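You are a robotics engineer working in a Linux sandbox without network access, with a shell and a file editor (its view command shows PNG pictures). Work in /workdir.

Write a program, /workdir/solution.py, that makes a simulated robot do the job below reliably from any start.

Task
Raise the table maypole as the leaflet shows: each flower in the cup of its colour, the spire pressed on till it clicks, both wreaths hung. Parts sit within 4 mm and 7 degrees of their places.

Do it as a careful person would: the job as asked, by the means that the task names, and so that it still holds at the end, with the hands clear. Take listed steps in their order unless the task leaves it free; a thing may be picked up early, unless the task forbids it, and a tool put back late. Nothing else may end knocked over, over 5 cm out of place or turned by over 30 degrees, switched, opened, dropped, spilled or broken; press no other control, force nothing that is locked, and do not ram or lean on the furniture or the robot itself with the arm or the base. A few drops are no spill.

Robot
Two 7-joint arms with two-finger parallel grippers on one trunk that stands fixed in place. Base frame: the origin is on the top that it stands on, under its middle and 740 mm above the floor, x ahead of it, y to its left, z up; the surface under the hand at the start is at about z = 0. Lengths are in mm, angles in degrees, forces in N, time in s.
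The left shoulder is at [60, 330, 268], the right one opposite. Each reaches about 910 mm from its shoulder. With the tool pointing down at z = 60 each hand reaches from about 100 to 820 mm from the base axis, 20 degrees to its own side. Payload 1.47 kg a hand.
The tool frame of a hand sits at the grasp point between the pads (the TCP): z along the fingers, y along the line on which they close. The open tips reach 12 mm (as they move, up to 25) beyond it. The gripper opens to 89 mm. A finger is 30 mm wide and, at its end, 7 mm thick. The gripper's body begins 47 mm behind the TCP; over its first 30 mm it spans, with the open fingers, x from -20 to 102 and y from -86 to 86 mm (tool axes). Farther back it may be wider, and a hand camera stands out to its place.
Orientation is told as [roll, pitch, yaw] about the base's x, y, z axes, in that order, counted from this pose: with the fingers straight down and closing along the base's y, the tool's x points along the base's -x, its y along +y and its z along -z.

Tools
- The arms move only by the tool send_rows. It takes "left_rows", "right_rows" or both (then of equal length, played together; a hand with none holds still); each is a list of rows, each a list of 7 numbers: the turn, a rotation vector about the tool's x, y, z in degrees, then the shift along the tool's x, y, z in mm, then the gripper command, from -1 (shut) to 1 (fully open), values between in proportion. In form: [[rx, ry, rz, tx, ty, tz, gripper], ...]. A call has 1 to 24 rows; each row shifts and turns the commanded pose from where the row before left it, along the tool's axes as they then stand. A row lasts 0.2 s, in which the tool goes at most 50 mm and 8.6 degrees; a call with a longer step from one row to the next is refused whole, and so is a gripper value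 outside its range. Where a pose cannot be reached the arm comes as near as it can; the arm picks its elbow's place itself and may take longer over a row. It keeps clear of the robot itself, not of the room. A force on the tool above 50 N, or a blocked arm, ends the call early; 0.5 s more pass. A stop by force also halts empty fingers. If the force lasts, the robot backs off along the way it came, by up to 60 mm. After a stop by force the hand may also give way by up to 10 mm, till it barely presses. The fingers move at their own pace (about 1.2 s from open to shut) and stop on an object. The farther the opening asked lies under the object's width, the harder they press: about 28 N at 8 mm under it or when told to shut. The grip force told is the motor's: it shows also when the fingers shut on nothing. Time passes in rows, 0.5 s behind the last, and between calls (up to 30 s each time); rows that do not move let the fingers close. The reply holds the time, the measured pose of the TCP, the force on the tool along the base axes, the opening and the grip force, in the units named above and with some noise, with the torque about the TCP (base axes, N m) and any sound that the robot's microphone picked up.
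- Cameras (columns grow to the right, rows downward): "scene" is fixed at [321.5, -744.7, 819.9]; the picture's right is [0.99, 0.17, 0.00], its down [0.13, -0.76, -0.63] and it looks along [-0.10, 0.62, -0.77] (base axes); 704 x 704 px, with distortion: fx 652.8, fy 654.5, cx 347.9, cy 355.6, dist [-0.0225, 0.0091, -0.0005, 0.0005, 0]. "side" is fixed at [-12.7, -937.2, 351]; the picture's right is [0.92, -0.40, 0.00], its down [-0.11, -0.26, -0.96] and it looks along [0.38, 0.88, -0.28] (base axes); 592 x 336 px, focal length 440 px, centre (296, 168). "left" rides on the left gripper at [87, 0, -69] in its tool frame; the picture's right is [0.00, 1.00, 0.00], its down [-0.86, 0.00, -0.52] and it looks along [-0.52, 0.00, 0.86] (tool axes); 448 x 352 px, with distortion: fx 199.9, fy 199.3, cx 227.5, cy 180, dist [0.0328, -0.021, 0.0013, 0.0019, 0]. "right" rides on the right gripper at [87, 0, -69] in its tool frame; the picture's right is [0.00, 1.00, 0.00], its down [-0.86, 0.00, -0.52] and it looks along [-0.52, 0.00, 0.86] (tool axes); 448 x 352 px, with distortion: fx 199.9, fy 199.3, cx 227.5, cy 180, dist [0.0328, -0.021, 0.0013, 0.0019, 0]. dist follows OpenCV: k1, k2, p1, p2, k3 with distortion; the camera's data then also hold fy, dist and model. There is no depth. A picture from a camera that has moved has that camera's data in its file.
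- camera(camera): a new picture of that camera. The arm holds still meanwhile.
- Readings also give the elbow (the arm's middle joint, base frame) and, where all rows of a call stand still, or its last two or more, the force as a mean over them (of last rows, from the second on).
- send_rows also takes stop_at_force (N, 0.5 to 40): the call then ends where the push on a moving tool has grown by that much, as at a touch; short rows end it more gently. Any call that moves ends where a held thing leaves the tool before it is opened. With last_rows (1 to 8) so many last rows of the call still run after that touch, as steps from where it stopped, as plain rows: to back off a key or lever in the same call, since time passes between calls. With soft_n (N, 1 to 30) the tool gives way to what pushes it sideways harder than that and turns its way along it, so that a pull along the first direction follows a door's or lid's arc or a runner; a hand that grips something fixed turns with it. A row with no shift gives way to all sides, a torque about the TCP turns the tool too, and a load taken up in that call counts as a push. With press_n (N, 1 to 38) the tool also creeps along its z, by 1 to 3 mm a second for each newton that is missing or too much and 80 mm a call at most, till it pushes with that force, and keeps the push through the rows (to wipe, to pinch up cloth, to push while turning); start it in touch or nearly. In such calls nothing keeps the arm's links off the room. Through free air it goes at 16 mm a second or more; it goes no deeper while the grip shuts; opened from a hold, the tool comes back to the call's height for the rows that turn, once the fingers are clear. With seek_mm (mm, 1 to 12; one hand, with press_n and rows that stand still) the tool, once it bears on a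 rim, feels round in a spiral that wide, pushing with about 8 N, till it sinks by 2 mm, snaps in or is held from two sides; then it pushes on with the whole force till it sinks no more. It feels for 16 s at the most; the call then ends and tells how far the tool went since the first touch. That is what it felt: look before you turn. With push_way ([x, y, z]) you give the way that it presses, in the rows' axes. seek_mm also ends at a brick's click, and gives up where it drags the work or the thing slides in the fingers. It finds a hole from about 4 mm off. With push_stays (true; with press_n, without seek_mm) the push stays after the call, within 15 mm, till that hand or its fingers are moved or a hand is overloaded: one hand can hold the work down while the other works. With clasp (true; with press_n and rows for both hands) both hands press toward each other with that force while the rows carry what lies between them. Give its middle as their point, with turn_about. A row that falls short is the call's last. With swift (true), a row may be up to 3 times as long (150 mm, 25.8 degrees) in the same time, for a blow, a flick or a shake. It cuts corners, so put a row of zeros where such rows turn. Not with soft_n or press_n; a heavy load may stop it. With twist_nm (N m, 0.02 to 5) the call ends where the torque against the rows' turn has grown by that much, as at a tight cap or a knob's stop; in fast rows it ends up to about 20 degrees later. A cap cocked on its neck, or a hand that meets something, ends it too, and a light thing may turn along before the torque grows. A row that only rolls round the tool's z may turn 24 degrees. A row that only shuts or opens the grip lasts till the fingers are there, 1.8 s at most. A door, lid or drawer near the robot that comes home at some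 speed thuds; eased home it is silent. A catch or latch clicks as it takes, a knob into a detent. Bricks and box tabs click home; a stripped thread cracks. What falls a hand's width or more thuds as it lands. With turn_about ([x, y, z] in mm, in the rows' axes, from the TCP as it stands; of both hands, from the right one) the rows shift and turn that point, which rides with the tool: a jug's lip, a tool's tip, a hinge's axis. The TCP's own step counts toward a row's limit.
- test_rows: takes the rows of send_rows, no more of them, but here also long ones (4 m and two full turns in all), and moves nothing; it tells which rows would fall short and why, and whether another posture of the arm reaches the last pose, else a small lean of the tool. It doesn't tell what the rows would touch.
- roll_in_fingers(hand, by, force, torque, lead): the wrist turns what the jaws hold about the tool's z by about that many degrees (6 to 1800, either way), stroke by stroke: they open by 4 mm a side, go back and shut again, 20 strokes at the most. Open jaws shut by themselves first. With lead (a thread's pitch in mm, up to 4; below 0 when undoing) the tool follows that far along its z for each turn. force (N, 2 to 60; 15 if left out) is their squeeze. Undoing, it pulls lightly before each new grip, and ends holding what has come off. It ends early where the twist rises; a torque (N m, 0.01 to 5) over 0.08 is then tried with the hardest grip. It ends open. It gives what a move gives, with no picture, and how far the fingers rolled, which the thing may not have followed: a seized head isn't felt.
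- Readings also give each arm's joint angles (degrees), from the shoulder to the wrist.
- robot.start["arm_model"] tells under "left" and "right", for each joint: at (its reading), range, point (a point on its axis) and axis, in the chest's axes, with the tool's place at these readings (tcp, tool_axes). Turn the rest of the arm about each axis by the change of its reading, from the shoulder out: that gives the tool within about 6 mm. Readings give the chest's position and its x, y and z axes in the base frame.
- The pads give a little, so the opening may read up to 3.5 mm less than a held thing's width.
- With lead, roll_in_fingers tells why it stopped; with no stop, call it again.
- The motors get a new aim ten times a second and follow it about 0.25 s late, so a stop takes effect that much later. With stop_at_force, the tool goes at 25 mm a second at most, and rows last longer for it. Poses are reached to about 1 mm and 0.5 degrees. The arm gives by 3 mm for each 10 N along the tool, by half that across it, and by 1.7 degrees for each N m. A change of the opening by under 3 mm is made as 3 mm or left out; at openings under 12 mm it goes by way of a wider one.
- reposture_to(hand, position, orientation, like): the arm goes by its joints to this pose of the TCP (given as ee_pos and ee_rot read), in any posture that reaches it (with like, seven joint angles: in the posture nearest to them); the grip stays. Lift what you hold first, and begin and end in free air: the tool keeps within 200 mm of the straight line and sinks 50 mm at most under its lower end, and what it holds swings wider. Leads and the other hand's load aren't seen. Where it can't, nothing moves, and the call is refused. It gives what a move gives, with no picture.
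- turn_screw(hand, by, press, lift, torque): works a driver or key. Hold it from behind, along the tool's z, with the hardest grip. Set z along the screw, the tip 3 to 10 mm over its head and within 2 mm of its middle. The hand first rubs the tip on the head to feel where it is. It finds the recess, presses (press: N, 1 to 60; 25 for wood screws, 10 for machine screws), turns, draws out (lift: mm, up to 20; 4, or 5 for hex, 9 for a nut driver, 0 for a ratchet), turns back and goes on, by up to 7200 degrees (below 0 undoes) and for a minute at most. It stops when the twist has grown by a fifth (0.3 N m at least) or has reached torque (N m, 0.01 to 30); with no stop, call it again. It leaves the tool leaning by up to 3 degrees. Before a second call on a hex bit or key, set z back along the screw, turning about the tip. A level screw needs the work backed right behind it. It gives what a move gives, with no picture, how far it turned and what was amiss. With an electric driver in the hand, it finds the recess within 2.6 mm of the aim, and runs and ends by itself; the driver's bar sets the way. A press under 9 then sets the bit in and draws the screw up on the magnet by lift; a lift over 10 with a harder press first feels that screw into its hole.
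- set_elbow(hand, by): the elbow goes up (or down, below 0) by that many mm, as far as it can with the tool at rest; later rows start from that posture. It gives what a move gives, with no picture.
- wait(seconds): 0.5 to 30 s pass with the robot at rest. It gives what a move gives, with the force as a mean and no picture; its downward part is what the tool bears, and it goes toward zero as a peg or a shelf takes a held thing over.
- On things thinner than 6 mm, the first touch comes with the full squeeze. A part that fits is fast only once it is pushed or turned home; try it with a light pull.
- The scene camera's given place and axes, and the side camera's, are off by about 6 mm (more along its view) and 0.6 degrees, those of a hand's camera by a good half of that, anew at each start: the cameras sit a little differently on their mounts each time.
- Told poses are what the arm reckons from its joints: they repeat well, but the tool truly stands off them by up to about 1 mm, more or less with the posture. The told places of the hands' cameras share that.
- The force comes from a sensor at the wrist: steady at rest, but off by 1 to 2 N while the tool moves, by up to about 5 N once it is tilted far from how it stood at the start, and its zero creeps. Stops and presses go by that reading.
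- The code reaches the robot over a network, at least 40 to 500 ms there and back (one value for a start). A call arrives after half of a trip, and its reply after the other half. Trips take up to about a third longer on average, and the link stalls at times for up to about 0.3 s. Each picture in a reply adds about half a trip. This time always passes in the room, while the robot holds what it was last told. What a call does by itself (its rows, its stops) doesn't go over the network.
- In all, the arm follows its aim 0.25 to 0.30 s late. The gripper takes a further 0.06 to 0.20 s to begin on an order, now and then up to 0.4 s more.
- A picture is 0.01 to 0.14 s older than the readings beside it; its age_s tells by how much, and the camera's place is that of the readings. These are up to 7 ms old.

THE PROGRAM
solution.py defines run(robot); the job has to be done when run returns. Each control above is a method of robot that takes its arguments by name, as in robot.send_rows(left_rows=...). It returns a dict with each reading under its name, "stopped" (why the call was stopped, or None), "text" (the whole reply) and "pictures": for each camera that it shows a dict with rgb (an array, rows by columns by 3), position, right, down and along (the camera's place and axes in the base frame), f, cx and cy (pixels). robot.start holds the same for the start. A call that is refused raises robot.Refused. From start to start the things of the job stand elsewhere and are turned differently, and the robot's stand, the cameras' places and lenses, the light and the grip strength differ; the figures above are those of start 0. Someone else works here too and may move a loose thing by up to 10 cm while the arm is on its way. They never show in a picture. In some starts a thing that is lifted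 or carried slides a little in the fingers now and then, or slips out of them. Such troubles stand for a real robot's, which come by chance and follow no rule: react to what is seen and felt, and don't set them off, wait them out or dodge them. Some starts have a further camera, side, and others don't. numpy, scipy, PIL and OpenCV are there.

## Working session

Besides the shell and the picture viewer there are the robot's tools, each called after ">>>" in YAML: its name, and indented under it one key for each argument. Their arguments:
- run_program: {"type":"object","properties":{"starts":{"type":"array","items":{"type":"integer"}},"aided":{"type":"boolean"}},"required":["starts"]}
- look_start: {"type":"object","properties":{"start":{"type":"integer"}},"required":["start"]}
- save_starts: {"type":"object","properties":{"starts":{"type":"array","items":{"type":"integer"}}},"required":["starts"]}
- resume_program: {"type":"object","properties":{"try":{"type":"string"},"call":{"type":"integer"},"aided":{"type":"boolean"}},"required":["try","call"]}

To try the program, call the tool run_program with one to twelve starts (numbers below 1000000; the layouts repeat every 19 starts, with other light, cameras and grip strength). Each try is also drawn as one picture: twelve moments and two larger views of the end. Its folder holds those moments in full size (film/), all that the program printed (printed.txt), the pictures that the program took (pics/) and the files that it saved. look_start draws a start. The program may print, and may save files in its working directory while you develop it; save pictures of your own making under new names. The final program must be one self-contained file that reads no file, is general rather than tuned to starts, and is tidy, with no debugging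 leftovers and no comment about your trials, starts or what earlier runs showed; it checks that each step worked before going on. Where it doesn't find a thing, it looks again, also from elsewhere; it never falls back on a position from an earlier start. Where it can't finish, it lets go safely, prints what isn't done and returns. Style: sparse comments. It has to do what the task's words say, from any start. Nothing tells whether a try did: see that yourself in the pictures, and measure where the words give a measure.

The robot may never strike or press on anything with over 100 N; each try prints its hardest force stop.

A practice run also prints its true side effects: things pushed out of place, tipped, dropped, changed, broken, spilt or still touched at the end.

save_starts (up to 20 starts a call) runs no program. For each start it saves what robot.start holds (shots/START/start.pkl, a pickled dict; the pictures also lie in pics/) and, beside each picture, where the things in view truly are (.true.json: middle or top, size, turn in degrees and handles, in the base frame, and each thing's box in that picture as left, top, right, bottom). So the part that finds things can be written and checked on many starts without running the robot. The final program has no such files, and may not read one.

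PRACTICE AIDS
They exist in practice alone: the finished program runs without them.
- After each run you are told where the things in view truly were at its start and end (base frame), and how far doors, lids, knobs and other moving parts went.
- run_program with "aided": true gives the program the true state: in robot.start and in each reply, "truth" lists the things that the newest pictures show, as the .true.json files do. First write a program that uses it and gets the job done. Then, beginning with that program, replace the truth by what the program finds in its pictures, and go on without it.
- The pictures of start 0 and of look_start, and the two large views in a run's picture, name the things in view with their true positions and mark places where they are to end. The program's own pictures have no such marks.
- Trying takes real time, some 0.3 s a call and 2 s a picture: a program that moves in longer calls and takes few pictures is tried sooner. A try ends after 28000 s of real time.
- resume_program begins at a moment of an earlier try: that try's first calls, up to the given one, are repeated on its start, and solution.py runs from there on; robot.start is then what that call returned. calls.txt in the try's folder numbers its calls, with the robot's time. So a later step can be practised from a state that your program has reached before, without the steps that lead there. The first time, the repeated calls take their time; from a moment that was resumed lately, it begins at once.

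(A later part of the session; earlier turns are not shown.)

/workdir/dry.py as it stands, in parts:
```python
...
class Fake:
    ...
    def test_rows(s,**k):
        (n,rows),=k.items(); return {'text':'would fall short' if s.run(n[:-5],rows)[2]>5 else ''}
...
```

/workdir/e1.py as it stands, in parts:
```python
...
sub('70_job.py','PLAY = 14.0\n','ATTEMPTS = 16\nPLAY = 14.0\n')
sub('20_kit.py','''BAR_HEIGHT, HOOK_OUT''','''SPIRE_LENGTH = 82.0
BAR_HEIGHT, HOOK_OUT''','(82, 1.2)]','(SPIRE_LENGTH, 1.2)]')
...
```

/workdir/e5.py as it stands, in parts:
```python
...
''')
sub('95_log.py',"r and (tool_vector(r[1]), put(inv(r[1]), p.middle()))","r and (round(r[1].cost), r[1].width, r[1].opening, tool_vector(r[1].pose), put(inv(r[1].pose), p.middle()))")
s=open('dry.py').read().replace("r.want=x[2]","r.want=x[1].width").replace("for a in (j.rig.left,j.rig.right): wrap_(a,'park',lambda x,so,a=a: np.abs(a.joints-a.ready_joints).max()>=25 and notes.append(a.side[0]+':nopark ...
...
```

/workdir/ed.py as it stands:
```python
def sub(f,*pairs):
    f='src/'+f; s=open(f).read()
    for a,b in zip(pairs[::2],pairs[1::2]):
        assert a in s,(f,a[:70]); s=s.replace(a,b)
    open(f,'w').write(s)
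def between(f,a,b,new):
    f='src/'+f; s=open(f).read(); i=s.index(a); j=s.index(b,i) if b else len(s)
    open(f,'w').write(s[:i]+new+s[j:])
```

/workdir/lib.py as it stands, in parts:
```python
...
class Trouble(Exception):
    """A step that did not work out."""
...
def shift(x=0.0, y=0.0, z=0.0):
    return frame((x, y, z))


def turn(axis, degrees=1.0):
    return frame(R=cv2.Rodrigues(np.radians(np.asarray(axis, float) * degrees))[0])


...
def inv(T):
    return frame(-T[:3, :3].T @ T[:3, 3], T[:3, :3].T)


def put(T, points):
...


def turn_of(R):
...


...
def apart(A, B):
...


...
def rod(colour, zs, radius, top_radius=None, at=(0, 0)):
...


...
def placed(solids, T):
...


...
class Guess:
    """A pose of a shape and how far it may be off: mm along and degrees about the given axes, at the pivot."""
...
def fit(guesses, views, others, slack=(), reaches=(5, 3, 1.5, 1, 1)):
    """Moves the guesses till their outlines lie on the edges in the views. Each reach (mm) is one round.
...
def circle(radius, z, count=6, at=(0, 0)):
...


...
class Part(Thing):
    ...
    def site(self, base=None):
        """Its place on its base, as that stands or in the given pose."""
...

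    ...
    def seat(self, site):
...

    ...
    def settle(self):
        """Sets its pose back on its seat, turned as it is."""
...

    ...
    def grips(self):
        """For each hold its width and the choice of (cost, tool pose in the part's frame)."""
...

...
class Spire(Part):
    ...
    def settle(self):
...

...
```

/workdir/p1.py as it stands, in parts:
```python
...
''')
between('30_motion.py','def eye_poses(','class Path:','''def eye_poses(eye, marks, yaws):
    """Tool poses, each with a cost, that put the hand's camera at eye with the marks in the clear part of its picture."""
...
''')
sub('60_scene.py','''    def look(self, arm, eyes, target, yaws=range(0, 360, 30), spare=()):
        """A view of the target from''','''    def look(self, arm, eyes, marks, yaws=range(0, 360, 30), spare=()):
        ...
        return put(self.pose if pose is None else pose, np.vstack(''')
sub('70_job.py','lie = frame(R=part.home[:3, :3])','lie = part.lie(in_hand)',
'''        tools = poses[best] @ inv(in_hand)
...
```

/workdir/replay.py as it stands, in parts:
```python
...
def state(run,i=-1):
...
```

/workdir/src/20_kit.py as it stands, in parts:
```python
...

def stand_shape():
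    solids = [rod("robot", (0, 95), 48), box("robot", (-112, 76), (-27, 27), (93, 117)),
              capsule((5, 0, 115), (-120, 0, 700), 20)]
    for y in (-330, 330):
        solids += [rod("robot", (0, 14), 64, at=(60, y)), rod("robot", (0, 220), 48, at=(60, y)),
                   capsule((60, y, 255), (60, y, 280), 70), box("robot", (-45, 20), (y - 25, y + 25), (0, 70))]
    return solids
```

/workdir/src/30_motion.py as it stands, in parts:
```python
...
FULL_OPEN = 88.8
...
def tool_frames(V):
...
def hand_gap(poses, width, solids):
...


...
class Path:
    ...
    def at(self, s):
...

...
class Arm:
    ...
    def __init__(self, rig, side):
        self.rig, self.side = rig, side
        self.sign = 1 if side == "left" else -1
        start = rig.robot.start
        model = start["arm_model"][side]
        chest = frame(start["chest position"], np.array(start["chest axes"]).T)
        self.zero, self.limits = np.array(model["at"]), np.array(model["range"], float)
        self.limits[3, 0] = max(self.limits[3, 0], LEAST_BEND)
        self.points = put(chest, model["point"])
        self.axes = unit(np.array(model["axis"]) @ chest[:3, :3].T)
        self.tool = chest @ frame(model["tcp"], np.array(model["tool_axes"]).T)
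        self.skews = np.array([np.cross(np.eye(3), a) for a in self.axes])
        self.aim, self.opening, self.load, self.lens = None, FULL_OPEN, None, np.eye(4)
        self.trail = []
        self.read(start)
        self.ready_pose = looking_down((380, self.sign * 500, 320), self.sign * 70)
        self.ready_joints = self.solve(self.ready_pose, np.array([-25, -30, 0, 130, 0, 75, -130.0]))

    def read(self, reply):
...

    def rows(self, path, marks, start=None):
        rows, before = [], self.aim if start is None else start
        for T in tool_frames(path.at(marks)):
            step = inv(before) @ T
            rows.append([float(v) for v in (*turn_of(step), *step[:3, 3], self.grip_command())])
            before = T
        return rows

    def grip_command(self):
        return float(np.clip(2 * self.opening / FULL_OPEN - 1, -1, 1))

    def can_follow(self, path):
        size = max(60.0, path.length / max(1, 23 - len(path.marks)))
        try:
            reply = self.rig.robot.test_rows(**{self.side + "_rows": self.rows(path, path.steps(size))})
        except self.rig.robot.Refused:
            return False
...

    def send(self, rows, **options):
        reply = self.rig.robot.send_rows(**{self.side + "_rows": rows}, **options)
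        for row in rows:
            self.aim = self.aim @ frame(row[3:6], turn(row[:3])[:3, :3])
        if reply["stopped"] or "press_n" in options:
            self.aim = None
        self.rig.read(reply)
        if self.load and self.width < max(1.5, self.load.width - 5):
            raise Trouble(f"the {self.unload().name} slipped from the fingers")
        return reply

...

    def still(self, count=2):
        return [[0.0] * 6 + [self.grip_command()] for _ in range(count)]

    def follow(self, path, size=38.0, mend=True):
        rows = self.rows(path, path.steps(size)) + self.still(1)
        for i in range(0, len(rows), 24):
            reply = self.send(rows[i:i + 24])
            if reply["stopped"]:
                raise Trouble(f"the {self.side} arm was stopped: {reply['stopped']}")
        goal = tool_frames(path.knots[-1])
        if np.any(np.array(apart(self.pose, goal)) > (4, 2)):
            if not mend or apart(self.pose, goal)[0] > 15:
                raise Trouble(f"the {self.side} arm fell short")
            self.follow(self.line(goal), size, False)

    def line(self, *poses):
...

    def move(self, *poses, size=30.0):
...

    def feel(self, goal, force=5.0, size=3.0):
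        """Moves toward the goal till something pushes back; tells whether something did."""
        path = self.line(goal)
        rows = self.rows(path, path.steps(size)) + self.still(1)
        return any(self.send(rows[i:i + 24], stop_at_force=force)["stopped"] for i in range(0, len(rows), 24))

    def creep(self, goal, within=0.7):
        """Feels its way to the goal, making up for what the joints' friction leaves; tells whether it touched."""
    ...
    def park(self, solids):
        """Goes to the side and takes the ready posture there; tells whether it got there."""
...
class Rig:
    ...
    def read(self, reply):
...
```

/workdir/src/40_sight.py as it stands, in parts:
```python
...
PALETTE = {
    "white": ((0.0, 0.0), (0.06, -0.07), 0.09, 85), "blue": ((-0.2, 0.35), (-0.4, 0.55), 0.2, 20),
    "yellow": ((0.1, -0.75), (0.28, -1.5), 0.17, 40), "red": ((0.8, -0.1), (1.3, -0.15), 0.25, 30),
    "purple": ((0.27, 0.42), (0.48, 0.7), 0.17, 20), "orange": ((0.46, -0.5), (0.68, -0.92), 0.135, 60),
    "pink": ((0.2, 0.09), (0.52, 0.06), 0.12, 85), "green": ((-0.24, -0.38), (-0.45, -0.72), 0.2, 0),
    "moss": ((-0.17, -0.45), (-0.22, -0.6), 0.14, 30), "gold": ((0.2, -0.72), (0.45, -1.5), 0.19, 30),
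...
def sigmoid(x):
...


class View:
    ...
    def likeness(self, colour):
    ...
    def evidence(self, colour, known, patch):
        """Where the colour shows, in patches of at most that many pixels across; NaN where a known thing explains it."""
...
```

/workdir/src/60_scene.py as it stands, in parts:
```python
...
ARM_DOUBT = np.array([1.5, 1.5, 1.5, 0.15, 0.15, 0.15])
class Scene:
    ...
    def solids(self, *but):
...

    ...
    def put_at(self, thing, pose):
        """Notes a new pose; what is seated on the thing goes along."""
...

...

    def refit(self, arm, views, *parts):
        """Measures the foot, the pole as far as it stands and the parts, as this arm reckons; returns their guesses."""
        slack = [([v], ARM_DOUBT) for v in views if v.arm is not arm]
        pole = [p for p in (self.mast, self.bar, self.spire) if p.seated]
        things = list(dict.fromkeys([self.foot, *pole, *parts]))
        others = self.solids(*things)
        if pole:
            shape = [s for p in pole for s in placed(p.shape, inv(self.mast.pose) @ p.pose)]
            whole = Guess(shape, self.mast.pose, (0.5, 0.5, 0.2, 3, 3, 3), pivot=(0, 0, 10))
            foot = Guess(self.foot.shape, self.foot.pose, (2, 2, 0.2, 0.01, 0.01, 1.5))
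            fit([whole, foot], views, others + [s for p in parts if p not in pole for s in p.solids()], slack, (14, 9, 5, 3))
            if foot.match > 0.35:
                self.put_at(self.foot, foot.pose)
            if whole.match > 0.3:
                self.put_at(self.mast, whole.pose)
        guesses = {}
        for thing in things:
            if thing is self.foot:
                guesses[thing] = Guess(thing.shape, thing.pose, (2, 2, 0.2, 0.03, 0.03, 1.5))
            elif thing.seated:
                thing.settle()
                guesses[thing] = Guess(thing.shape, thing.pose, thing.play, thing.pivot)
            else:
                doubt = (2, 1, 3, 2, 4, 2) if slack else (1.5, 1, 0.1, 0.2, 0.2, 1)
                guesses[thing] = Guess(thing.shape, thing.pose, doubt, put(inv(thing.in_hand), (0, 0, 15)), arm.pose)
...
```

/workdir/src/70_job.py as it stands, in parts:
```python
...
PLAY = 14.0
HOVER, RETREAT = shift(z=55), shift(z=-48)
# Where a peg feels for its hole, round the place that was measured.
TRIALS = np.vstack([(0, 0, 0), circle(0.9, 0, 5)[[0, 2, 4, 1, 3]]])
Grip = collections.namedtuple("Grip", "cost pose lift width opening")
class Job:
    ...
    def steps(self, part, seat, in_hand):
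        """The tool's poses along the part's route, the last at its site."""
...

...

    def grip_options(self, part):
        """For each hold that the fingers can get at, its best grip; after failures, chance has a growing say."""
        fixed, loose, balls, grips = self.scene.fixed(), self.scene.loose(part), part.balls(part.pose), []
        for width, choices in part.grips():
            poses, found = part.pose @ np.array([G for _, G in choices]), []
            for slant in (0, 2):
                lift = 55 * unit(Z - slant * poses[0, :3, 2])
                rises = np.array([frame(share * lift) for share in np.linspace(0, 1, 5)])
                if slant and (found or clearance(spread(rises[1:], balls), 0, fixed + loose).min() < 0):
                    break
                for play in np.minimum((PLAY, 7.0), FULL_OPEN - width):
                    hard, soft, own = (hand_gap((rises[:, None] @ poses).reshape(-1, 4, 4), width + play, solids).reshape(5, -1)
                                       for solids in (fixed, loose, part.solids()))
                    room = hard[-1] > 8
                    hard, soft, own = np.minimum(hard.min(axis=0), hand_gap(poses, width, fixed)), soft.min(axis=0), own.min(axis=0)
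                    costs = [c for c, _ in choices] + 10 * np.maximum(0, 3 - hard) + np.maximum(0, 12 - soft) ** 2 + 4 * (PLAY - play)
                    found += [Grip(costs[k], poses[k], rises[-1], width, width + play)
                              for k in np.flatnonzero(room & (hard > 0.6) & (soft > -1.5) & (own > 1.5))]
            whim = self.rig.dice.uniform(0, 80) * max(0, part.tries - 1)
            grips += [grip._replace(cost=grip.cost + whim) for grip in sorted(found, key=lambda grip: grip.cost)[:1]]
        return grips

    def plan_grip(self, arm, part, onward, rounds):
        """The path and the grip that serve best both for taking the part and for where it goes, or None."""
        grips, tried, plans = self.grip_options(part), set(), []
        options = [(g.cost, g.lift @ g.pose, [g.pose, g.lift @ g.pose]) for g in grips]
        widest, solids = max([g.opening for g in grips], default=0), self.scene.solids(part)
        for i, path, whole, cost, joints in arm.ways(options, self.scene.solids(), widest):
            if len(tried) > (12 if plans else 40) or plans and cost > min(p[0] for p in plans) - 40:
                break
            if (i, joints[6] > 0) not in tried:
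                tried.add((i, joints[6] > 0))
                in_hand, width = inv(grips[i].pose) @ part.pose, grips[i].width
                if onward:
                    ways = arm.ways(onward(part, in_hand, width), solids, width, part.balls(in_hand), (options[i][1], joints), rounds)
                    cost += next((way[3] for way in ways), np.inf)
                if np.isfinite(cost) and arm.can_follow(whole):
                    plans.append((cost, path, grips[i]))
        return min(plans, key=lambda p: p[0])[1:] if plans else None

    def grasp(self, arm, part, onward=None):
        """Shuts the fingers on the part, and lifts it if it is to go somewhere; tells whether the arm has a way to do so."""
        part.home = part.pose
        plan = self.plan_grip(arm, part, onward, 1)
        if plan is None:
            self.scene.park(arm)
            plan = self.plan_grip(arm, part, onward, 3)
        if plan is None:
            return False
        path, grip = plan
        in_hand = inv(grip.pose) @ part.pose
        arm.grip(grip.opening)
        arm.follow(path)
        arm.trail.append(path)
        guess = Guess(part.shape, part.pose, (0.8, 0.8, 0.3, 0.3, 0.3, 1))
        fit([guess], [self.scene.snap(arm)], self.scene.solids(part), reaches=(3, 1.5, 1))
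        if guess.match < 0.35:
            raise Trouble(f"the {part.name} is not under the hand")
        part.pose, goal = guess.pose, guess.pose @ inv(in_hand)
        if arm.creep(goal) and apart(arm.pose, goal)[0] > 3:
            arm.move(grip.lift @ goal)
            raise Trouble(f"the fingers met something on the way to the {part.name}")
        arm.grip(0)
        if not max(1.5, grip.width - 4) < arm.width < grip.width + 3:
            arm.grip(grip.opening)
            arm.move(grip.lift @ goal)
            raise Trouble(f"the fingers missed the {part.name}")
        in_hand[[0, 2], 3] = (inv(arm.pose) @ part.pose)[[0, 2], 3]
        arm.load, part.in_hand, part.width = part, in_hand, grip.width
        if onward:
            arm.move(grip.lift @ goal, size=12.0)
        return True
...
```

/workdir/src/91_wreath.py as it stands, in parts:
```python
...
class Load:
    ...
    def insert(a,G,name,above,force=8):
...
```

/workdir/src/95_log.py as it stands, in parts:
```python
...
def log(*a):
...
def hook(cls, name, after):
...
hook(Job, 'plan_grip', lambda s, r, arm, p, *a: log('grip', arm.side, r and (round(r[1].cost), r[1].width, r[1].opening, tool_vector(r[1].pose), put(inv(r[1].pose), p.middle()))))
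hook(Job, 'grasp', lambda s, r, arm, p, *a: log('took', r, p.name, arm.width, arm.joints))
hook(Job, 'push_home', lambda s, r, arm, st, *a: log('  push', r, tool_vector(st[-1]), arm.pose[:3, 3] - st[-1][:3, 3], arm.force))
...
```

```bash
cd /workdir; cat src/40_sight.py; cat replay.py ed.py
```

```text
# ---------------------------------------------------------------- sight

# A colour is a stretch in the plane of log(red / green) and log(blue / green): its ends, its width, its least brightness.
PALETTE = {
    "white": ((0.0, 0.0), (0.06, -0.07), 0.09, 85), "blue": ((-0.2, 0.35), (-0.4, 0.55), 0.2, 20),
    "yellow": ((0.1, -0.75), (0.28, -1.5), 0.17, 40), "red": ((0.8, -0.1), (1.3, -0.15), 0.25, 30),
    "purple": ((0.27, 0.42), (0.48, 0.7), 0.17, 20), "orange": ((0.46, -0.5), (0.68, -0.92), 0.135, 60),
    "pink": ((0.2, 0.09), (0.52, 0.06), 0.12, 85), "green": ((-0.24, -0.38), (-0.45, -0.72), 0.2, 0),
    "moss": ((-0.17, -0.45), (-0.22, -0.6), 0.14, 30), "gold": ((0.2, -0.72), (0.45, -1.5), 0.19, 30),
    "wood": ((0.08, -0.18), (0.28, -0.4), 0.13, 40), "board": ((0.05, -0.15), (0.12, -0.22), 0.12, 60),
}
LOOKALIKE = {"moss": "green", "gold": "yellow"}
TABLE = ((-120, 760), (-720, 620))


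def sigmoid(x):
    return 0.5 + 0.5 * np.tanh(x / 2)


class View:
    """One picture of a hand's camera."""

    def __init__(self, picture, arm):
        axes = np.array([picture[k] for k in ("right", "down", "along")]).T
        self.told = frame(picture["position"], Rotation.from_matrix(axes).as_matrix())
        self.arm, self.blockers = arm, arm.blockers()
        self.focal = np.array([picture["f"], picture.get("fy", picture["f"])])
        self.centre = np.array([picture["cx"], picture["cy"]])
        self.dist = picture.get("dist", np.zeros(5))
        self.rgb = cv2.GaussianBlur(np.asarray(picture["rgb"], np.float32), (0, 0), 0.6)
        self.size = np.array(self.rgb.shape[1::-1])
        self.maps = {}

    @property
    def pose(self):
        return self.told @ self.arm.lens

    def project(self, points, pose=None):
        """Pixels of the points; those behind the camera land far outside."""
        T = self.pose if pose is None else pose
        q = (points - T[:3, 3]) @ T[:3, :3]
        depth = np.maximum(q[..., 2], 1e-2)
        x, y = q[..., 0] / depth, q[..., 1] / depth
        k1, k2, p1, p2, k3 = self.dist
        r = x * x + y * y
        near, s = r < 2.5, np.minimum(r, 2.5)
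        scale = 1 + s * (k1 + s * (k2 + s * k3))
        bent = [x * scale + near * (2 * p1 * x * y + p2 * (r + 2 * x * x)), y * scale + near * (p1 * (r + 2 * y * y) + 2 * p2 * x * y)]
        return np.stack(bent, axis=-1) * self.focal + self.centre

    def inside(self, pixels, margin=0.0):
        return np.all((pixels >= margin) & (pixels <= self.size - 1 - margin), axis=-1)

    def likeness(self, colour):
        if colour not in self.maps:
            bright = self.rgb.max(axis=2)
            if colour == "dark":
                self.maps[colour] = np.clip(2.5 * (1 - (bright + 8) / (cv2.dilate(bright, np.ones((9, 9))) + 8)), 0, 1)
            elif colour == "paper":
                self.maps[colour] = cv2.morphologyEx(self.likeness("white"), cv2.MORPH_CLOSE, np.ones((25, 25)))
            elif colour == "pale":
                ground = cv2.morphologyEx(bright, cv2.MORPH_OPEN, np.ones((25, 25)))
                self.maps[colour] = np.clip(2 * (1 - (ground + 8) / (bright + 8)), 0, 1) * self.likeness("wood")
            else:
                a, b, width, least = (np.float32(v) for v in PALETTE[colour])
                logs = np.log(self.rgb + 8)
                offset = logs[..., ::2] - logs[..., 1:2] - a
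                offset -= np.clip(offset @ (b - a) / ((b - a) @ (b - a)), 0, 1)[..., None] * (b - a)
                self.maps[colour] = sigmoid((width - np.hypot(offset[..., 0], offset[..., 1])) / 0.025) * sigmoid((bright - least + 10) / 6)
        return self.maps[colour]

    def evidence(self, colour, known, patch):
        """Where the colour shows, in patches of at most that many pixels across; NaN where a known thing explains it."""
        like = cv2.GaussianBlur(self.likeness(colour), (0, 0), 1.0)
        mask = np.zeros(like.shape, np.uint8)
        kin = ("robot", "paper", LOOKALIKE.get(colour, colour))
        for s in self.blockers + [s for s in known if LOOKALIKE.get(s.colour, s.colour) in kin]:
            pixels = self.project(s.edges[:, 0])
            pixels = pixels[self.inside(pixels, -500)]
            if len(pixels) > 2:
                cv2.fillConvexPoly(mask, cv2.convexHull(np.round(pixels).astype(np.int32)), 1)
        if patch:
            like = like - cv2.morphologyEx(like, cv2.MORPH_OPEN, np.ones((patch, patch)))
        return np.where(cv2.dilate(mask, np.ones((5, 5))), np.nan, like)

    def outline(self, solids, others):
        """Points where the solids show an edge: against what is behind them, or where a lit top meets a darker side."""
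        eye = self.pose[:3, 3]
        edges = np.concatenate([s.edges for s in solids])
        owner = np.repeat(np.arange(len(solids)), [len(s.edges) for s in solids])
        scene = solids + others + self.blockers
        colours = np.array([s.colour or "" for s in scene])
        far = np.linalg.norm(edges[:, 0] - eye, axis=1)
        breadth = np.einsum("nki,ni->nk", edges[:, 2:], eye - edges[:, 0]) * (self.focal[0] / far ** 2)[:, None]
        rise = unit(edges[:, 2:])[..., 2]
        sliver = (breadth > 0) & (breadth < 3.5) & (rise < 0.5) & (np.abs(edges[:, 1, 2:]) < 0.5)
        crease = np.all(breadth > 0, axis=1) & (rise.max(axis=1) > 0.7) & (rise.min(axis=1) < 0.3) & (breadth.max(axis=1) > 3)
        keep = np.flatnonzero((crease | (breadth[:, 0] * breadth[:, 1] < 0) & ~sliver.any(axis=1)) & (colours[owner] != "moss"))
        keep = keep[self.inside(self.project(edges[keep, 0]), 4)]
        points, way, owner, far, crease = edges[keep, 0], edges[keep, 1], owner[keep], far[keep], crease[keep]
        side = unit(edges[keep, 2:]) * ~(crease[:, None] & (rise[keep] > 0.7))[..., None]
        out = unit(np.cross(way, points - eye))
        out *= np.sign(np.sum(out * side.sum(axis=1), axis=1))[:, None]
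        free = np.ones(len(keep), bool)
        for sign in (1, -1) if len(keep) else ():
            entry = hits(eye, points + sign * out * (0.3 + far[:, None] / 400), scene)
            entry[np.arange(len(keep)), owner] = np.inf
            depth = (entry.min(axis=1) - 1) * far
            if sign > 0:
                free &= np.isinf(depth) | (colours[entry.argmin(axis=1)] != colours[owner]) & (depth > -2.5)
            else:
                free &= depth > np.where(crease & (colours[owner] != "dark"), 1.0, -2.5)
        points, way, out = points[free], way[free], out[free]
        pixels = self.project(points)
        normals = unit(self.project(points + 0.1 * way) - pixels)[:, ::-1] * (1, -1)
        normals *= np.sign(np.sum(normals * (self.project(points + 0.1 * out) - pixels), axis=1))[:, None]
        return points, normals, colours[owner[free]], crease[free]

    def find_edges(self, pixels, normals, colours, creases, reach):
        """For each pixel the edge of its colour along its normal: how far off it lies, and how clear it is."""
        steps = np.arange(-np.ceil(reach) - 2, np.ceil(reach) + 2.1, 0.5)
        at = (pixels[:, None] + steps[:, None] * normals[:, None]).astype(np.float32)
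        rgb = cv2.remap(self.rgb, at, None, cv2.INTER_CUBIC, borderMode=cv2.BORDER_REPLICATE)
        like = np.zeros(at.shape[:2])
        for colour in set(colours):
            like[colours == colour] = cv2.remap(self.likeness(colour), at[colours == colour], None, cv2.INTER_LINEAR)
        slope = np.linalg.norm(rgb[:, 4:] - rgb[:, :-4], axis=2)
        before, here, after = slope[:, 1:-3], slope[:, 2:-2], slope[:, 3:-1]
        inner, outer = np.maximum(like[:, :-8], like[:, 2:-6]), like[:, 8:]
        bright = rgb.max(axis=2) + 8
        darker = np.clip(3 * (1 - bright[:, 8:] / bright[:, :-8]), 0, 1) * (creases & (colours != "dark"))[:, None]
        clear = inner * np.maximum(darker, 1 - np.where(colours == "wood", 0.4, 0.8)[:, None] * outer) * here / (here + 14)
        clear *= (here >= before) & (here > after)
        best = np.argmax(clear * np.exp(-0.7 * (steps[4:-4] / reach) ** 2), axis=1)
        before, here, after, clear = (v[np.arange(len(best)), best] for v in (before, here, after, clear))
        return steps[4:-4][best] + 0.25 * np.clip((after - before) / np.maximum(2 * here - before - after, 1e-6), -1, 1), clear


class Guess:
    """A pose of a shape and how far it may be off: mm along and degrees about the given axes, at the pivot."""

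    def __init__(self, shape, pose, doubt, pivot=None, axes=np.eye(4)):
        self.shape, self.first, self.doubt = shape, pose, np.array(doubt, float)
        pivot = np.mean([s.T[:3, 3] for s in shape], axis=0) if pivot is None else pivot
        self.hinge = frame(put(pose, pivot), axes[:3, :3])
        self.pose, self.match, self.total, self.merit = pose, 0.0, 0, 0.0

    def moved(self, six):
        return self.hinge @ nudge(six * self.doubt) @ inv(self.hinge) @ self.first


def fit(guesses, views, others, slack=(), reaches=(5, 3, 1.5, 1, 1)):
    """Moves the guesses till their outlines lie on the edges in the views. Each reach (mm) is one round.

    slack lists (views, doubt) for cameras whose place may be off too; their corrections are returned."""
    group = {id(v): len(guesses) + k for k, (members, _) in enumerate(slack) for v in members}
    x = np.zeros((len(guesses) + len(slack), 6))

    def camera(view, x):
        k = group.get(id(view))
        return view.pose if k is None else view.pose @ nudge(x[k] * slack[k - len(guesses)][1])

    for reach in reaches:
        shapes = [placed(g.shape, g.pose) for g in guesses]
        rows, gaps, weights, scales, owners = [np.zeros((0, x.size))], [[]], [[]], [[]], [[]]
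        for (i, g), view in itertools.product(enumerate(guesses), views):
            points, normals, colours, creases = view.outline(shapes[i], sum(shapes[:i] + shapes[i + 1:], others))
            if len(points) < 4:
                continue
            local = put(inv(g.pose), points)
            pixels = view.project(points, camera(view, x))
            per_mm = view.focal[0] / np.median((points - view.pose[:3, 3]) @ view.pose[:3, 2])
            gap, clear = view.find_edges(pixels, normals, colours, creases, max(2.0, reach * per_mm))
            J = np.zeros((len(points),) + x.shape)
            for k, n in itertools.product({i, group.get(id(view), i)}, range(6)):
                y = x.copy()
                y[k, n] += 0.01
                J[:, k, n] = 100 * np.sum((view.project(put(g.moved(y[i]), local), camera(view, y)) - pixels) * normals, axis=1)
            rows.append(J.reshape(len(points), -1))
            gaps.append(gap)
            weights.append(clear)
            scales.append(np.full(len(gap), max(0.6, 0.3 * reach * per_mm, 0.45 * per_mm)))
            owners.append(np.full(len(gap), i))
        J, gap, clear, scale, owner = (np.concatenate(v) for v in (rows, gaps, weights, scales, owners))
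        step = np.zeros(x.size)
        for relax in (3, 2, 1.5, 1, 1):
            w = clear / (1 + ((gap - J @ step) / (relax * scale)) ** 2) / (relax * scale / 0.6)
            normal = J.T @ (w[:, None] * J) + np.eye(x.size)
            step = np.linalg.solve(normal, J.T @ (w * gap) - x.ravel())
        x += step.reshape(x.shape)
        good = (clear > 0.2) & (np.abs(gap - J @ step) < 2 * scale)
        for i, g in enumerate(guesses):
            g.pose, g.total = g.moved(x[i]), np.sum(owner == i)
            g.match = np.sum(good & (owner == i)) / (g.total + 5)
    return [nudge(x[len(guesses) + k] * doubt) for k, (_, doubt) in enumerate(slack)]


def peaks(points, values, spacing, count):
    chosen = []
    for i in np.argsort(-values)[:3000]:
        if len(chosen) == count or values[i] < max(0.1, 0.35 * values.max()):
            break
        if all(np.linalg.norm(points[i] - points[j]) > spacing for j in chosen):
            chosen.append(i)
    return points[chosen]


def search(thing, views, known, spot=None, radius=140.0):
    """Likely poses of a thing that rests on the table, or near the spot, as (score, pose, freedom), the best first."""
    maps = {(id(v), c): v.evidence(c, known, thing.patch) for v in views for c, _, _ in thing.probes}

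    def support(colour, points):
        total, count = np.zeros(points.shape[:-1]), np.zeros(points.shape[:-1])
        for v in views:
            pixels = np.round(v.project(points))
            seen = v.inside(pixels)
            pixels = np.where(seen[..., None], pixels, 0).astype(int)
            value = maps[id(v), colour][pixels[..., 1], pixels[..., 0]]
            seen &= np.isfinite(value)
            total += np.where(seen, value, 0)
            count += seen
        return (total + 0.1) / (count + 0.7)

    def score(poses):
        return sum(weight * support(c, spread(poses, points)).mean(axis=1) for c, weight, points in thing.probes)

    def climb(best, free):
        for stride in np.geomspace(max(5, size / 15), 1.5, 6):
            steps = np.vstack([np.zeros(6), dice.normal(0, 1, (100, 6)) * np.repeat([stride, min(12, 150 * stride / size)], 3) * free])
            centre = put(best, anchors.mean(axis=0))
            tries = np.tile(best, (len(steps), 1, 1))
            tries[:, :3, 3] -= centre
            tries[:, :3] = Rotation.from_rotvec(steps[:, 3:], degrees=True).as_matrix() @ tries[:, :3]
            tries[:, :3, 3] += centre + steps[:, :3]
            values = score(tries)
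            best = tries[values.argmax()]
        return values.max(), best, np.array(free)

    (x0, x1), (y0, y1) = TABLE if spot is None else [(v - radius, v + radius) for v in spot[:2]]
    key, _, anchors = thing.probes[0]
    grid = np.stack(np.meshgrid(np.arange(x0, x1, 6), np.arange(y0, y1, 6), thing.heights), axis=-1).reshape(-1, 3)
    size, dice = np.linalg.norm(np.ptp(anchors, axis=0)), np.random.default_rng(0)
    seeds = peaks(grid, support(key, grid), max(22, size / 5), 7)
    found = [climb(pose, np.full(6, 0.35)) for pose in thing.hints()]
    for rest, free in thing.rests if len(seeds) else ():
        turned = np.array([turn(Z, yaw) @ rest for yaw in range(0, 360, thing.yaw_step)])
        picks = np.repeat(turned, len(anchors), axis=0)
        picks[:, :3, 3] -= spread(turned, anchors).reshape(-1, 3)
        poses = np.concatenate([frame(seed) @ picks for seed in seeds])
        if not free[2]:
            poses[:, 2, 3] = rest[2, 3]
        scores, refined = score(poses), []
        for _ in range(4):
            best = poses[scores.argmax()]
            scores[np.abs(spread(poses, anchors) - put(best, anchors)).mean(axis=(1, 2)) < max(8, size / 15)] = 0
            refined.append(climb(best, free))
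        found += sorted(refined, key=lambda f: -f[0])[:2]
    return sorted(found, key=lambda f: -f[0])


def recognise(thing, views, others, spot=None, radius=140.0):
    """The best guess for a thing at rest, or None. Its merit joins how well the colours and the edges agree."""
    found, guesses = search(thing, views, others, spot, radius), []
    for score, pose, free in found:
        if score > max(0.15, 0.7 * found[0][0]):
            for spin in thing.spins:
                guess = Guess(thing.looks, pose @ turn(Z, spin), np.minimum(3 * free, 1) * thing.doubt + 0.01, axes=pose)
                fit([guess], views, others, reaches=thing.reaches)
                guess.merit = guess.match * score
                guesses.append(guess)
    return max(guesses, key=lambda g: g.merit, default=None)
from vis import *
import sys
def state(run,i=-1):
    d=(glob.glob(f'runs/{run}') or glob.glob(f'runs/{run}*'))[0]; s=int(d.split('start')[1].split('_')[0])
    r=F(); r.start=pickle.load(open(f'shots/{s%19}/start.pkl','rb')); r.Refused=KeyError; r.test_rows=lambda **k:{'text':''}
    j=Job(r); S=pickle.load(open(d+'/snaps.pkl','rb'))
    def at(i):
        p=S[i]
        for k,a in enumerate((j.rig.left,j.rig.right)): a.joints,a.pose,a.aim,a.width,a.lens,a.load=p['joints'][k],p['poses'][k],p['poses'][k],p['widths'][k],p['lens'][k],None
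        for t,(P,se,H) in zip(j.scene.furniture+j.scene.parts,p['things']):
            t.pose=P
            if se is not None: t.seated,t.in_hand=se,H
    def view(k):
        at(k); v=View(S[k]['pic'],getattr(j.rig,S[k]['side'])); v.raw=S[k]['pic']['rgb']; v.index=k; at(i); return v
    at(i); return j,view,S
def sub(f,*pairs):
    f='src/'+f; s=open(f).read()
    for a,b in zip(pairs[::2],pairs[1::2]):
        assert a in s,(f,a[:70]); s=s.replace(a,b)
    open(f,'w').write(s)
def between(f,a,b,new):
    f='src/'+f; s=open(f).read(); i=s.index(a); j=s.index(b,i) if b else len(s)
    open(f,'w').write(s[:i]+new+s[j:])
```

```bash
cd /workdir; export OMP_NUM_THREADS=1; cat > /tmp/e.py <<'EOF'
import sys; sys.path.insert(0,'/workdir')
from ed import *
sub('20_kit.py','''def stand_shape():''','''def plinth_shape():
    """The room round the foot of each arm that the robot may keep its hands out of."""
    return [rod("robot", (0, 95), 86, at=(60, y)) for y in (-330, 330)]


def stand_shape():''')
sub('30_motion.py','''    def rows(self, path, marks, start=None):
        rows, before = [], self.aim if start is None else start
        for T in tool_frames(path.at(marks)):
            step = inv(before) @ T
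            rows.append([float(v) for v in (*turn_of(step), *step[:3, 3], self.grip_command())])
            before = T
        return rows

    def grip_command(self):
        return float(np.clip(2 * self.opening / FULL_OPEN - 1, -1, 1))

    def can_follow(self, path):
        size = max(60.0, path.length / max(1, 23 - len(path.marks)))
        try:
            reply = self.rig.robot.test_rows(**{self.side + "_rows": self.rows(path, path.steps(size))})
''','''    def row(self, step, opening=None):
        grip = np.clip(2 * (opening or self.opening) / FULL_OPEN - 1, -1, 1)
        return [float(v) for v in (*turn_of(step), *step[:3, 3], grip)]

    def rows(self, path, size, opening=None):
        poses = [self.aim, *tool_frames(path.at(path.steps(size)))]
        return [self.row(inv(A) @ B, opening) for A, B in zip(poses, poses[1:])]

    def still(self, count):
        return [self.row(np.eye(4))] * count

    def can_follow(self, path, opening=None):
        size = max(60.0, path.length / max(1, 23 - len(path.marks)))
        try:
            reply = self.rig.robot.test_rows(**{self.side + "_rows": self.rows(path, size, opening)})
''','''    def still(self, count=2):
        return [[0.0] * 6 + [self.grip_command()] for _ in range(count)]

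''','','''self.rows(path, path.steps(size)) + self.still(1)
        for i''','''self.rows(path, size) + self.still(1)
        for i''','''        path = self.line(goal)
        rows = self.rows(path, path.steps(size)) + self.still(1)
''','''        rows = self.rows(self.line(goal), size) + self.still(1)
''','''        self.trail = []
        self.read(start)''','''        self.trail, self.barred = [], []
        self.read(start)''','''    def send(self, rows''','''    def is_barred(self, pose):
        return any(np.all(np.array(apart(pose, T)) < (4, 8)) for T in self.barred)

    def send(self, rows''')
sub('70_job.py','def grip_options(self, part):','def grip_options(self, arm, part):','self.grip_options(part)','self.grip_options(arm, part)',
'''                    found += [Grip(costs[k], poses[k], rises[-1], width, width + play)
                              for k in np.flatnonzero(room & (hard > 0.6) & (soft > -1.5) & (own > 1.5))]
''','''                    costs += 10 * np.maximum(0, -hand_gap(poses, width + play, PLINTHS))
                    found += [Grip(costs[k], poses[k], rises[-1], width, width + play)
                              for k in np.flatnonzero(room & (hard > 0.6) & (soft > -1.5) & (own > 1.5)) if not arm.is_barred(poses[k])]
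''','arm.can_follow(whole):\n                    plans','arm.can_follow(whole, grips[i].opening):\n                    plans',
'HOVER, RETREAT = shift(z=55), shift(z=-48)\n','HOVER, RETREAT = shift(z=55), shift(z=-48)\nPLINTHS = plinth_shape()\n')
between('70_job.py','    def grasp(self','        guess = Guess(part.shape, part.pose, (0.8','''    def approach(self, arm, part, onward):
        """Brings the open fingers over the part; returns the grip, or None if the arm has no way to one."""
        for _ in range(5):
            plan = self.plan_grip(arm, part, onward, 1)
            if plan is None:
                self.scene.park(arm)
                plan = self.plan_grip(arm, part, onward, 3)
            if plan is None:
                break
            path, grip = plan
            arm.grip(grip.opening)
            arm.follow(path)
            arm.trail.append(path)
            if arm.can_follow(arm.line(grip.pose)):
                return grip
            arm.barred.append(grip.pose)
        return None

    def grasp(self, arm, part, onward=None):
        """Shuts the fingers on the part, and lifts it if it is to go somewhere; tells whether the arm has a way to do so."""
        part.home = part.pose
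        grip = self.approach(arm, part, onward)
        if grip is None:
            return False
        in_hand = inv(grip.pose) @ part.pose
''')
sub('70_job.py','''        if arm.creep(goal) and apart(arm.pose, goal)[0] > 3:
            arm.move(grip.lift @ goal)
            raise Trouble(f"the fingers met something on the way to the {part.name}")''','''        arm.creep(goal)
        if apart(arm.pose, goal)[0] > 3:
            arm.barred.append(grip.pose)
            arm.move(grip.lift @ goal)
            raise Trouble(f"the fingers could not get to the {part.name}")''')
sub('95_log.py',"hook(Job, 'grasp'","hook(Job, 'approach', lambda s, r, arm, p, *a: arm.barred and log('  barred', len(arm.barred)))\nhook(Job, 'grasp'")
EOF
python /tmp/e.py; grep -n "grip_options\|grip_command\|\.rows(" *.py src/9*.py | grep -v "^solution\|^lib\|^t[0-9]" | cut -c1-160; grep -nE "REVIEW|refit \[(13[5-9])" runs/020_start3/log.txt | tail -22 | cut -c1-220
```

```text
e1.py:263:        grips, tried, plans = self.grip_options(part), set(), []
e5.py:2:between('70_job.py','    def grip_options','    def let_go','''    def grip_options(self, part):
e5.py:25:        grips, tried, plans = self.grip_options(part), set(), []
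src/91_wreath.py:61:    G=shift(z=60)@L.aim@shift(z=-30); p=L.line(G); print(tool_vector(G)); L.send(L.rows(p,p.steps(30))+L.still(1)); st(L,'back'); things['sp
src/93_probe.py:15:        p = a.line(T); rows = a.rows(p, p.steps(size))
src/93_probe.py:28:                p = a.line(near); rows = a.rows(p, p.steps(8))
258: 1043  195 #638 REVIEW whi[0 0 0]1 blu[0 0 1]1 yel[0 0 0]1 red[0 0 0]1 pur[0 0 1]1 ora[0 0 0]1 pin[0 0 0]1 mas[0 0 0]3 cro[-8  0 -2]3 spi[-9  0 -1]3 wre[-5  0 -4]1 wre[-6  1  4]0
269: 1106  202 #676   refit [136, 137, 138, 139] 0.71/892 foot@[ 406. -170.   22.] err[ 0.8  0.7 -0.1] tilt 0.1/0 yaw -160/-160.0 [0. 0.]
270: 1106  202 #676   refit [136, 137, 138, 139] 0.45/363 mast@[ 405. -170.  124.] err[ 0.1  1.  -0.1] tilt 0.2/0 yaw 19/-160.0 [0.2 2.8]
271: 1106  202 #676   refit [136, 137, 138, 139] 0.57/875 crossbar@[ 413. -167.  186.] err[ 7.6  2.6 -0.9] tilt 1.3/0 yaw -160/-159.0 [2.1 1.2]
272: 1106  202 #676   refit [136, 137, 138, 139] 0.27/259 spire@[ 405. -170.  254.] err[-0.   1.5  1.4] tilt 0.2/0 yaw 19/49.0 [3.8 0.9]
273: 1106  202 #676   refit [136, 137, 138, 139] 0.94/272 white flower@[ 386. -116.   45.] err[-0.1  0.2  0.6] tilt 0.3/0 yaw 81/21.0 [0.3 0.5]
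274: 1106  202 #676   refit [136, 137, 138, 139] 0.84/269 blue flower@[ 351. -152.   45.] err[-0.1  0.8  1. ] tilt 0.3/0 yaw -99/-160.0 [0.6 0.8]
275: 1106  202 #676   refit [136, 137, 138, 139] 0.89/249 yellow flower@[ 357. -202.   44.] err[0.1 1.  0.3] tilt 0.7/0 yaw 140/140.0 [0.3 0.3]
276: 1106  202 #676   refit [136, 137, 138, 139] 0.90/334 red flower@[ 400. -228.   45.] err[0.2 1.1 0.8] tilt 0.5/0 yaw -99/81.0 [0.5 0.9]
277: 1106  202 #676   refit [136, 137, 138, 139] 0.77/326 purple flower@[ 447. -210.   45.] err[0.4 0.8 0.9] tilt 0.2/0 yaw 140/20.0 [0.6 1.1]
278: 1106  202 #676   refit [136, 137, 138, 139] 0.92/236 orange flower@[ 463. -163.   44.] err[0.2 0.3 0.2] tilt 0.4/0 yaw -160/-161.0 [0.3 0.7]
279: 1106  202 #676   refit [136, 137, 138, 139] 0.78/321 pink flower@[ 436. -121.   45.] err[0.2 0.3 0.7] tilt 0.3/0 yaw -159/140.0 [0.5 0.8]
280: 1106  202 #676   refit [136, 137, 138, 139] 0.70/230 wreath@[ 479. -142.  147.] err[-0.1  0.8  0.3] tilt 90.1/90 yaw 21/20.0 [10.4  2. ]
281: 1106  202 #676   refit [136, 137, 138, 139] 0.70/235 wreath@[ 330. -199.  147.] err[0.3 1.1 0.4] tilt 90.0/90 yaw 19/21.0 [9.5 1.5]
282: 1106  202 #676 REVIEW whi[0 0 0]1 blu[0 0 1]1 yel[0 0 0]1 red[0 0 0]1 pur[0 0 0]0 ora[0 0 0]0 pin[0 0 0]1 mas[1 0 0]1 spi[ 0 -1  0]0
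294: 1127  206 #688 REVIEW whi[0 0 0]1 blu[0 0 0]1 yel[0 0 0]1 red[0 0 0]1 pur[0 0 1]1 ora[0 0 0]1 pin[0 0 0]1 mas[0 0 0]1 spi[ 0  0 -1]0
311: 1176  215 #727 REVIEW whi[0 0 0]1 blu[0 0 1]1 yel[0 0 0]1 red[0 0 1]1 pur[0 0 0]1 ora[0 0 0]1 pin[0 0 0]1 mas[0 0 0]1 cro[ 0 -1 -2]0 spi[ 0  0 -2]0 wre[ 2 -1  0]0 wre[1 1 0]0
```

```bash
cd /workdir; export OMP_NUM_THREADS=1; cat > /tmp/e.py <<'EOF'
import sys; sys.path.insert(0,'/workdir')
from ed import *
between('60_scene.py','    def refit(self','        guesses = {}\n','''    def refit_pole(self, pole, views, others, slack):
        """Finds how the pole as a whole leans; the mast has some play in its socket."""
        for part in pole:
            part.settle()
        shape = [s for p in pole for s in placed(p.shape, inv(self.mast.pose) @ p.pose)]
        upright, fits = self.mast.site() @ self.mast.seat(self.mast.site()), []
        for start in [self.mast.pose, upright] + [upright @ turn(axis) for axis in circle(3, 0, 4)]:
            fits.append([Guess(shape, start, (0.5, 0.5, 0.2, 3, 3, 3), self.mast.pivot),
                         Guess(self.foot.shape, self.foot.pose, (2, 2, 0.2, 0.01, 0.01, 1.5))])
            fit(fits[-1], views, others, slack, (10, 6, 3, 1.5))
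        whole, foot = max(fits, key=lambda guesses: guesses[0].match)
        if foot.match > 0.35:
            self.put_at(self.foot, foot.pose)
        if whole.match > 0.3:
            self.put_at(self.mast, whole.pose)

    def refit(self, arm, views, *parts):
        """Measures the foot, the pole as far as it stands and the parts, as this arm reckons; returns their guesses."""
        slack = [([v], ARM_DOUBT) for v in views if v.arm is not arm]
        pole = [p for p in (self.mast, self.bar, self.spire) if p.seated]
        things = list(dict.fromkeys([self.foot, *pole, *parts]))
        others = self.solids(*things)
        if pole:
            self.refit_pole(pole, views, self.solids(self.foot, *pole), slack)
''')
EOF
python /tmp/e.py; cat > t30.py <<'EOF'
from replay import *
import time, re
CENTRE = {Flower: (0, 0, 23), Mast: (0, 0, 102.5), Crossbar: (0, 0, -9.5), Spire: (0, 0, 41), Wreath: (0, 0, 0), Foot: (0, 0, 21.5)}
def err(p,truth):
    c = put(p.pose, CENTRE[type(p)]); w = p.name.split()
    ts = [t for t in truth if all(k in t['name'] for k in w) and 'board' not in t['name'] and 'centre' in t]
    if not ts: return None
    t = min(ts, key=lambda t: np.linalg.norm(c - t['centre'])); return c-t['centre']
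np.set_printoptions(precision=1,suppress=True)
for run in sys.argv[1:]:
    log=open(glob.glob(f'runs/{run}')[0]+'/log.txt').read()
    seen=[]
    for m in re.finditer(r'refit \[([\d, ]+)\] [\d./]+ mast',log):
        ids=[int(x) for x in m.group(1).split(',')]
        if len(ids)<4 or ids in seen: continue
        seen.append(ids)
        j,view,S=state(run,ids[-1]); vs=[view(k) for k in ids]; sc=j.scene
        seated=[p for p in sc.parts if p.seated]; t=time.process_time()
        g=sc.refit(vs[0].arm,vs,*seated); tr=sum([S[k]['truth'] for k in ids[::-1]],[])
        print(run,ids[0],'%.1fs'%(time.process_time()-t),*['%s %.2f %s'%(p.name[:3],g[p].match,err(p,tr)) for p in seated if not isinstance(p,Flower)])
EOF
python t30.py 020_start3 020_start17 020_start1 020_start10 020_start13 2>&1 | cut -c1-220
```

```text
020_start3 128 5.9s mas 0.57 [ 0.5  1.1 -0.2] cro 0.82 [ 0.1  1.2 -0.7] spi 0.69 [0.7 0.5 0.1] wre 0.76 [0.3 1.6 0.2] wre 0.81 [0.4 0.5 0.5]
020_start3 136 5.1s mas 0.56 [ 0.1  1.  -0.1] cro 0.83 [-0.   0.5 -1. ] spi 0.65 [0.1 1.4 0.1] wre 0.75 [-0.4  0.7  0.2] wre 0.78 [0.2 1.  0.2]
020_start3 140 3.7s mas 0.61 [ 0.5  0.6 -0. ] spi 0.77 [0.4 0.7 0. ]
020_start3 153 5.2s mas 0.43 [ 0.3  0.7 -0. ] cro 0.86 [ 0.2  0.1 -0.9] spi 0.70 [ 0.3  0.7 -0.1] wre 0.78 [-0.2  0.4  0.6] wre 0.75 [0.2 0.3 0.6]
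020_start17 145 5.3s mas 0.55 [-0.8  0.6 -0.6] cro 0.84 [-0.2  0.6 -0.9] spi 0.71 [0.  0.2 0. ] wre 0.75 [-1.1 -0.3  0.2] wre 0.76 [-0.5  0.5  0.6]
020_start17 153 5.2s mas 0.63 [-1.  -0.3  0. ] cro 0.84 [-0.6 -0.2 -0.3] spi 0.64 [ 0.2 -0.4  1.2] wre 0.72 [-0.8  0.2  0.7] wre 0.74 [-0.  -0.1  0.3]
020_start17 157 5.1s mas 0.58 [-1.1 -0.   0.1] cro 0.84 [-0.4  0.1 -0.9] wre 0.74 [-1.   0.1  0.1] wre 0.70 [-0.3 -0.1  0.2]
020_start17 164 5.4s mas 0.60 [-1.3 -0.4  0.1] cro 0.87 [-0.5  0.  -0.5] spi 0.70 [-0.1 -0.3  0.5] wre 0.78 [-1.2  0.1  0.8] wre 0.75 [-0.3 -0.5  0.9]
020_start1 128 5.3s mas 0.63 [ 1.1 -1.  -0.3] cro 0.87 [ 0.5 -0.6 -0.6] spi 0.70 [ 0.4 -0.8  0.1] wre 0.65 [ 1.1 -0.8  1. ] wre 0.84 [ 0.9  0.  -0.1]
020_start10 131 5.0s mas 0.51 [ 0.2  0.1 -0.3] cro 0.82 [-0.5 -0.1 -0.6] spi 0.72 [-0.2  0.5  0.1] wre 0.72 [-0.3 -0.3  0.5] wre 0.71 [-0.1  0.1  0.9]
020_start10 139 5.0s mas 0.58 [-0.5  0.1 -0.2] cro 0.76 [-0.8 -0.2 -0.9] spi 0.70 [-0.6 -0.1 -0.3] wre 0.77 [-0.2 -0.4  0.4] wre 0.71 [-1.1  0.2  0.1]
020_start13 127 5.2s mas 0.46 [ 1.4  0.6 -0.7] cro 0.80 [ 0.5  0.2 -1. ] spi 0.65 [ 0.7  0.1 -0.8] wre 0.59 [0.5 1.2 0.4] wre 0.76 [ 1.1 -0.4  0. ]
```

```bash
cd /workdir; export OMP_NUM_THREADS=1; cat > /tmp/e.py <<'EOF'
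import sys; sys.path.insert(0,'/workdir')
from ed import *
between('40_sight.py','    def likeness(self','    def evidence(','''    def likeness(self, colour):
        """How much each pixel looks like the colour, from 0 to 1."""
        if colour not in self.maps:
            self.maps[colour] = np.uint8(255 * self.rate(colour) + 0.5)
        return self.maps[colour] / np.float32(255)

    def rate(self, colour):
        bright = self.rgb.max(axis=2)
        if colour == "dark":
            return np.clip(2.5 * (1 - (bright + 8) / (cv2.dilate(bright, np.ones((9, 9))) + 8)), 0, 1)
        if colour == "paper":
            return cv2.morphologyEx(self.likeness("white"), cv2.MORPH_CLOSE, np.ones((25, 25)))
        if colour == "pale":
            ground = cv2.morphologyEx(bright, cv2.MORPH_OPEN, np.ones((25, 25)))
            return np.clip(2 * (1 - (ground + 8) / (bright + 8)), 0, 1) * self.likeness("wood")
        a, b, width, least = (np.float32(v) for v in PALETTE[colour])
        logs = np.log(self.rgb + 8)
        offset = logs[..., ::2] - logs[..., 1:2] - a
        offset -= np.clip(offset @ (b - a) / ((b - a) @ (b - a)), 0, 1)[..., None] * (b - a)
        return sigmoid((width - np.hypot(offset[..., 0], offset[..., 1])) / 0.025) * sigmoid((bright - least + 10) / 6)

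''')
EOF
python /tmp/e.py; python t31.py | tail -3; grep -nE -B6 -A4 "TROUBLE" runs/020_start14/log.txt | cut -c1-190 | head -60
```

```text
purple flower True [83, 142] 276
orange flower True [85, 144] 278
pink flower True [87, 145] 280
13-   74   88 #70 find red flower True [16, 17, 18, 19] 0.50 0.81 red flower@[259. 284.  33.] err[-1.   0.2  1.5] tilt 0.3/0 yaw -84/-23.0
14-   74   94 #70 find purple flower True [16, 17, 18, 19] 0.60 0.85 purple flower@[292. 109.  32.] err[-0.3  0.8  0.5] tilt 0.4/0 yaw 101/-19.0
15-   74   99 #70 find orange flower True [16, 17, 18, 19] 0.43 0.67 orange flower@[536. 237.  32.] err[-1.2  0.7 -0.5] tilt 0.3/0 yaw -155/144.0
16-   74  103 #70 find pink flower True [16, 17, 18, 19] 0.42 0.76 pink flower@[217. 389.  25.] err[-1.6  0.1  2.2] tilt 2.5/0 yaw -41/139.0
17-   86  105 #81 find white flower True [20, 21, 22] 0.62 0.97 white flower@[404. 309.  33.] err[-1.   0.1  0.8] tilt 0.7/0 yaw 135/15.0
18-   86  107 #83 grip left (0, 25.5, np.float64(39.5), array([404.4, 309.2,  61.8,  -0.2,   0.6,  45.5]), array([ 0. ,  0. , 22.8]))
19:   95  107 #86 TROUBLE in grasp the white flower is not under the hand
20-  112  109 #99   refit [24, 25, 26, 27] 0.75/1764 foot@[321. -63.  21.] err[-0.1  0.5 -0.6] tilt 0.0/0 yaw -121/-121.0 [1.4 0. ]
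21-  112  109 #99 REVIEW
22-  123  112 #108 find blue flower True [28, 29, 30] 0.69 0.97 blue flower@[392. 164.  33.] err[-0.6  0.5  0.6] tilt 0.3/0 yaw 139/139.0
23-  123  112 #108 find white flower True [28, 29, 30] 0.62 0.79 white flower@[374. 239.  18.] err[-0.4  1.2  0.4] tilt 75.9/76 yaw 106/-12.0
--
96-  454  139 #315   refit [61] 0.65/272 foot@[321. -64.  22.] err[-0.5 -0.2 -0.3] tilt 0.0/0 yaw -121/-121.0 [0.4 0. ]
97-  454  139 #315   refit [61] 0.67/104 orange flower@[361. -23.  44.] err[-1.2  0.2 -0.2] tilt 0.3/1 yaw 179/67.0 [0.3 0.5]
98-  454  139 #315   miss True [ 0.2  0.1 -0.3] [0.  0.3 0. ]
99-  461  139 #319   refit [62] 0.70/335 foot@[321. -64.  22.] err[-0.5 -0.4 -0.3] tilt 0.0/0 yaw -121/-121.0 [0.2 0. ]
100-  461  139 #319   refit [62] 0.86/88 orange flower@[361. -22.  44.] err[-0.8 -0.1  0.4] tilt 0.9/1 yaw -175/67.0 [0.5 6.7]
101-  461  139 #319 DONE orange flower [-0.5 -0.4  0.2] [-0.8 -0.4  6.6]
102:  486  141 #330 TROUBLE in look the left arm fell short
103-  501  143 #342   refit [65, 66, 67, 68] 0.75/1478 foot@[321. -64.  22.] err[-0.2 -0.3 -0.2] tilt 0.0/0 yaw -121/-121.0 [0.3 0.1]
104-  501  143 #342   refit [65, 66, 67, 68] 0.93/394 blue flower@[266. -84.  45.] err[0.2 0.  0.9] tilt 0.2/0 yaw 119/119.0 [0.8 0.9]
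105-  501  143 #342   refit [65, 66, 67, 68] 0.86/399 yellow flower@[ 302. -120.   45.] err[ 0.3 -0.6  0.7] tilt 0.2/0 yaw -1/-61.0 [0.5 0.7]
106-  501  143 #342   refit [65, 66, 67, 68] 0.90/387 red flower@[ 352. -113.   45.] err[ 0.3 -0.1  0.6] tilt 0.5/0 yaw -1/-122.0 [0.5 1.2]
--
250- [ 354.9 -444.5   46. ]
251- [ 354.9 -444.5   36. ]
252- [ 354.9 -444.5   26. ]]
253-  866  191 #541    retrace right False
254-  866  192 #541    retrace left False
255-  882  193 #551    stopped send_rows stopped in row 11 (left hand): the arm was blocked (arm near the other arm); the commanded pose is now the measured one
256:  882  193 #551 TROUBLE in look the left arm was stopped: stopped in row 11 (left hand): the arm was blocked (arm near the other arm); the commanded pose is now the measured one
257-  882  193 #551    retrace right False
258-  888  195 #553    retrace left True
259-  888  196 #553    retrace left False
260-  911  200 #566   refit [108, 109, 110, 111] 0.73/1041 foot@[321. -64.  21.] err[ 0.1  0.1 -1.1] tilt 0.0/0 yaw -121/-121.0 [0.1 0. ]
```

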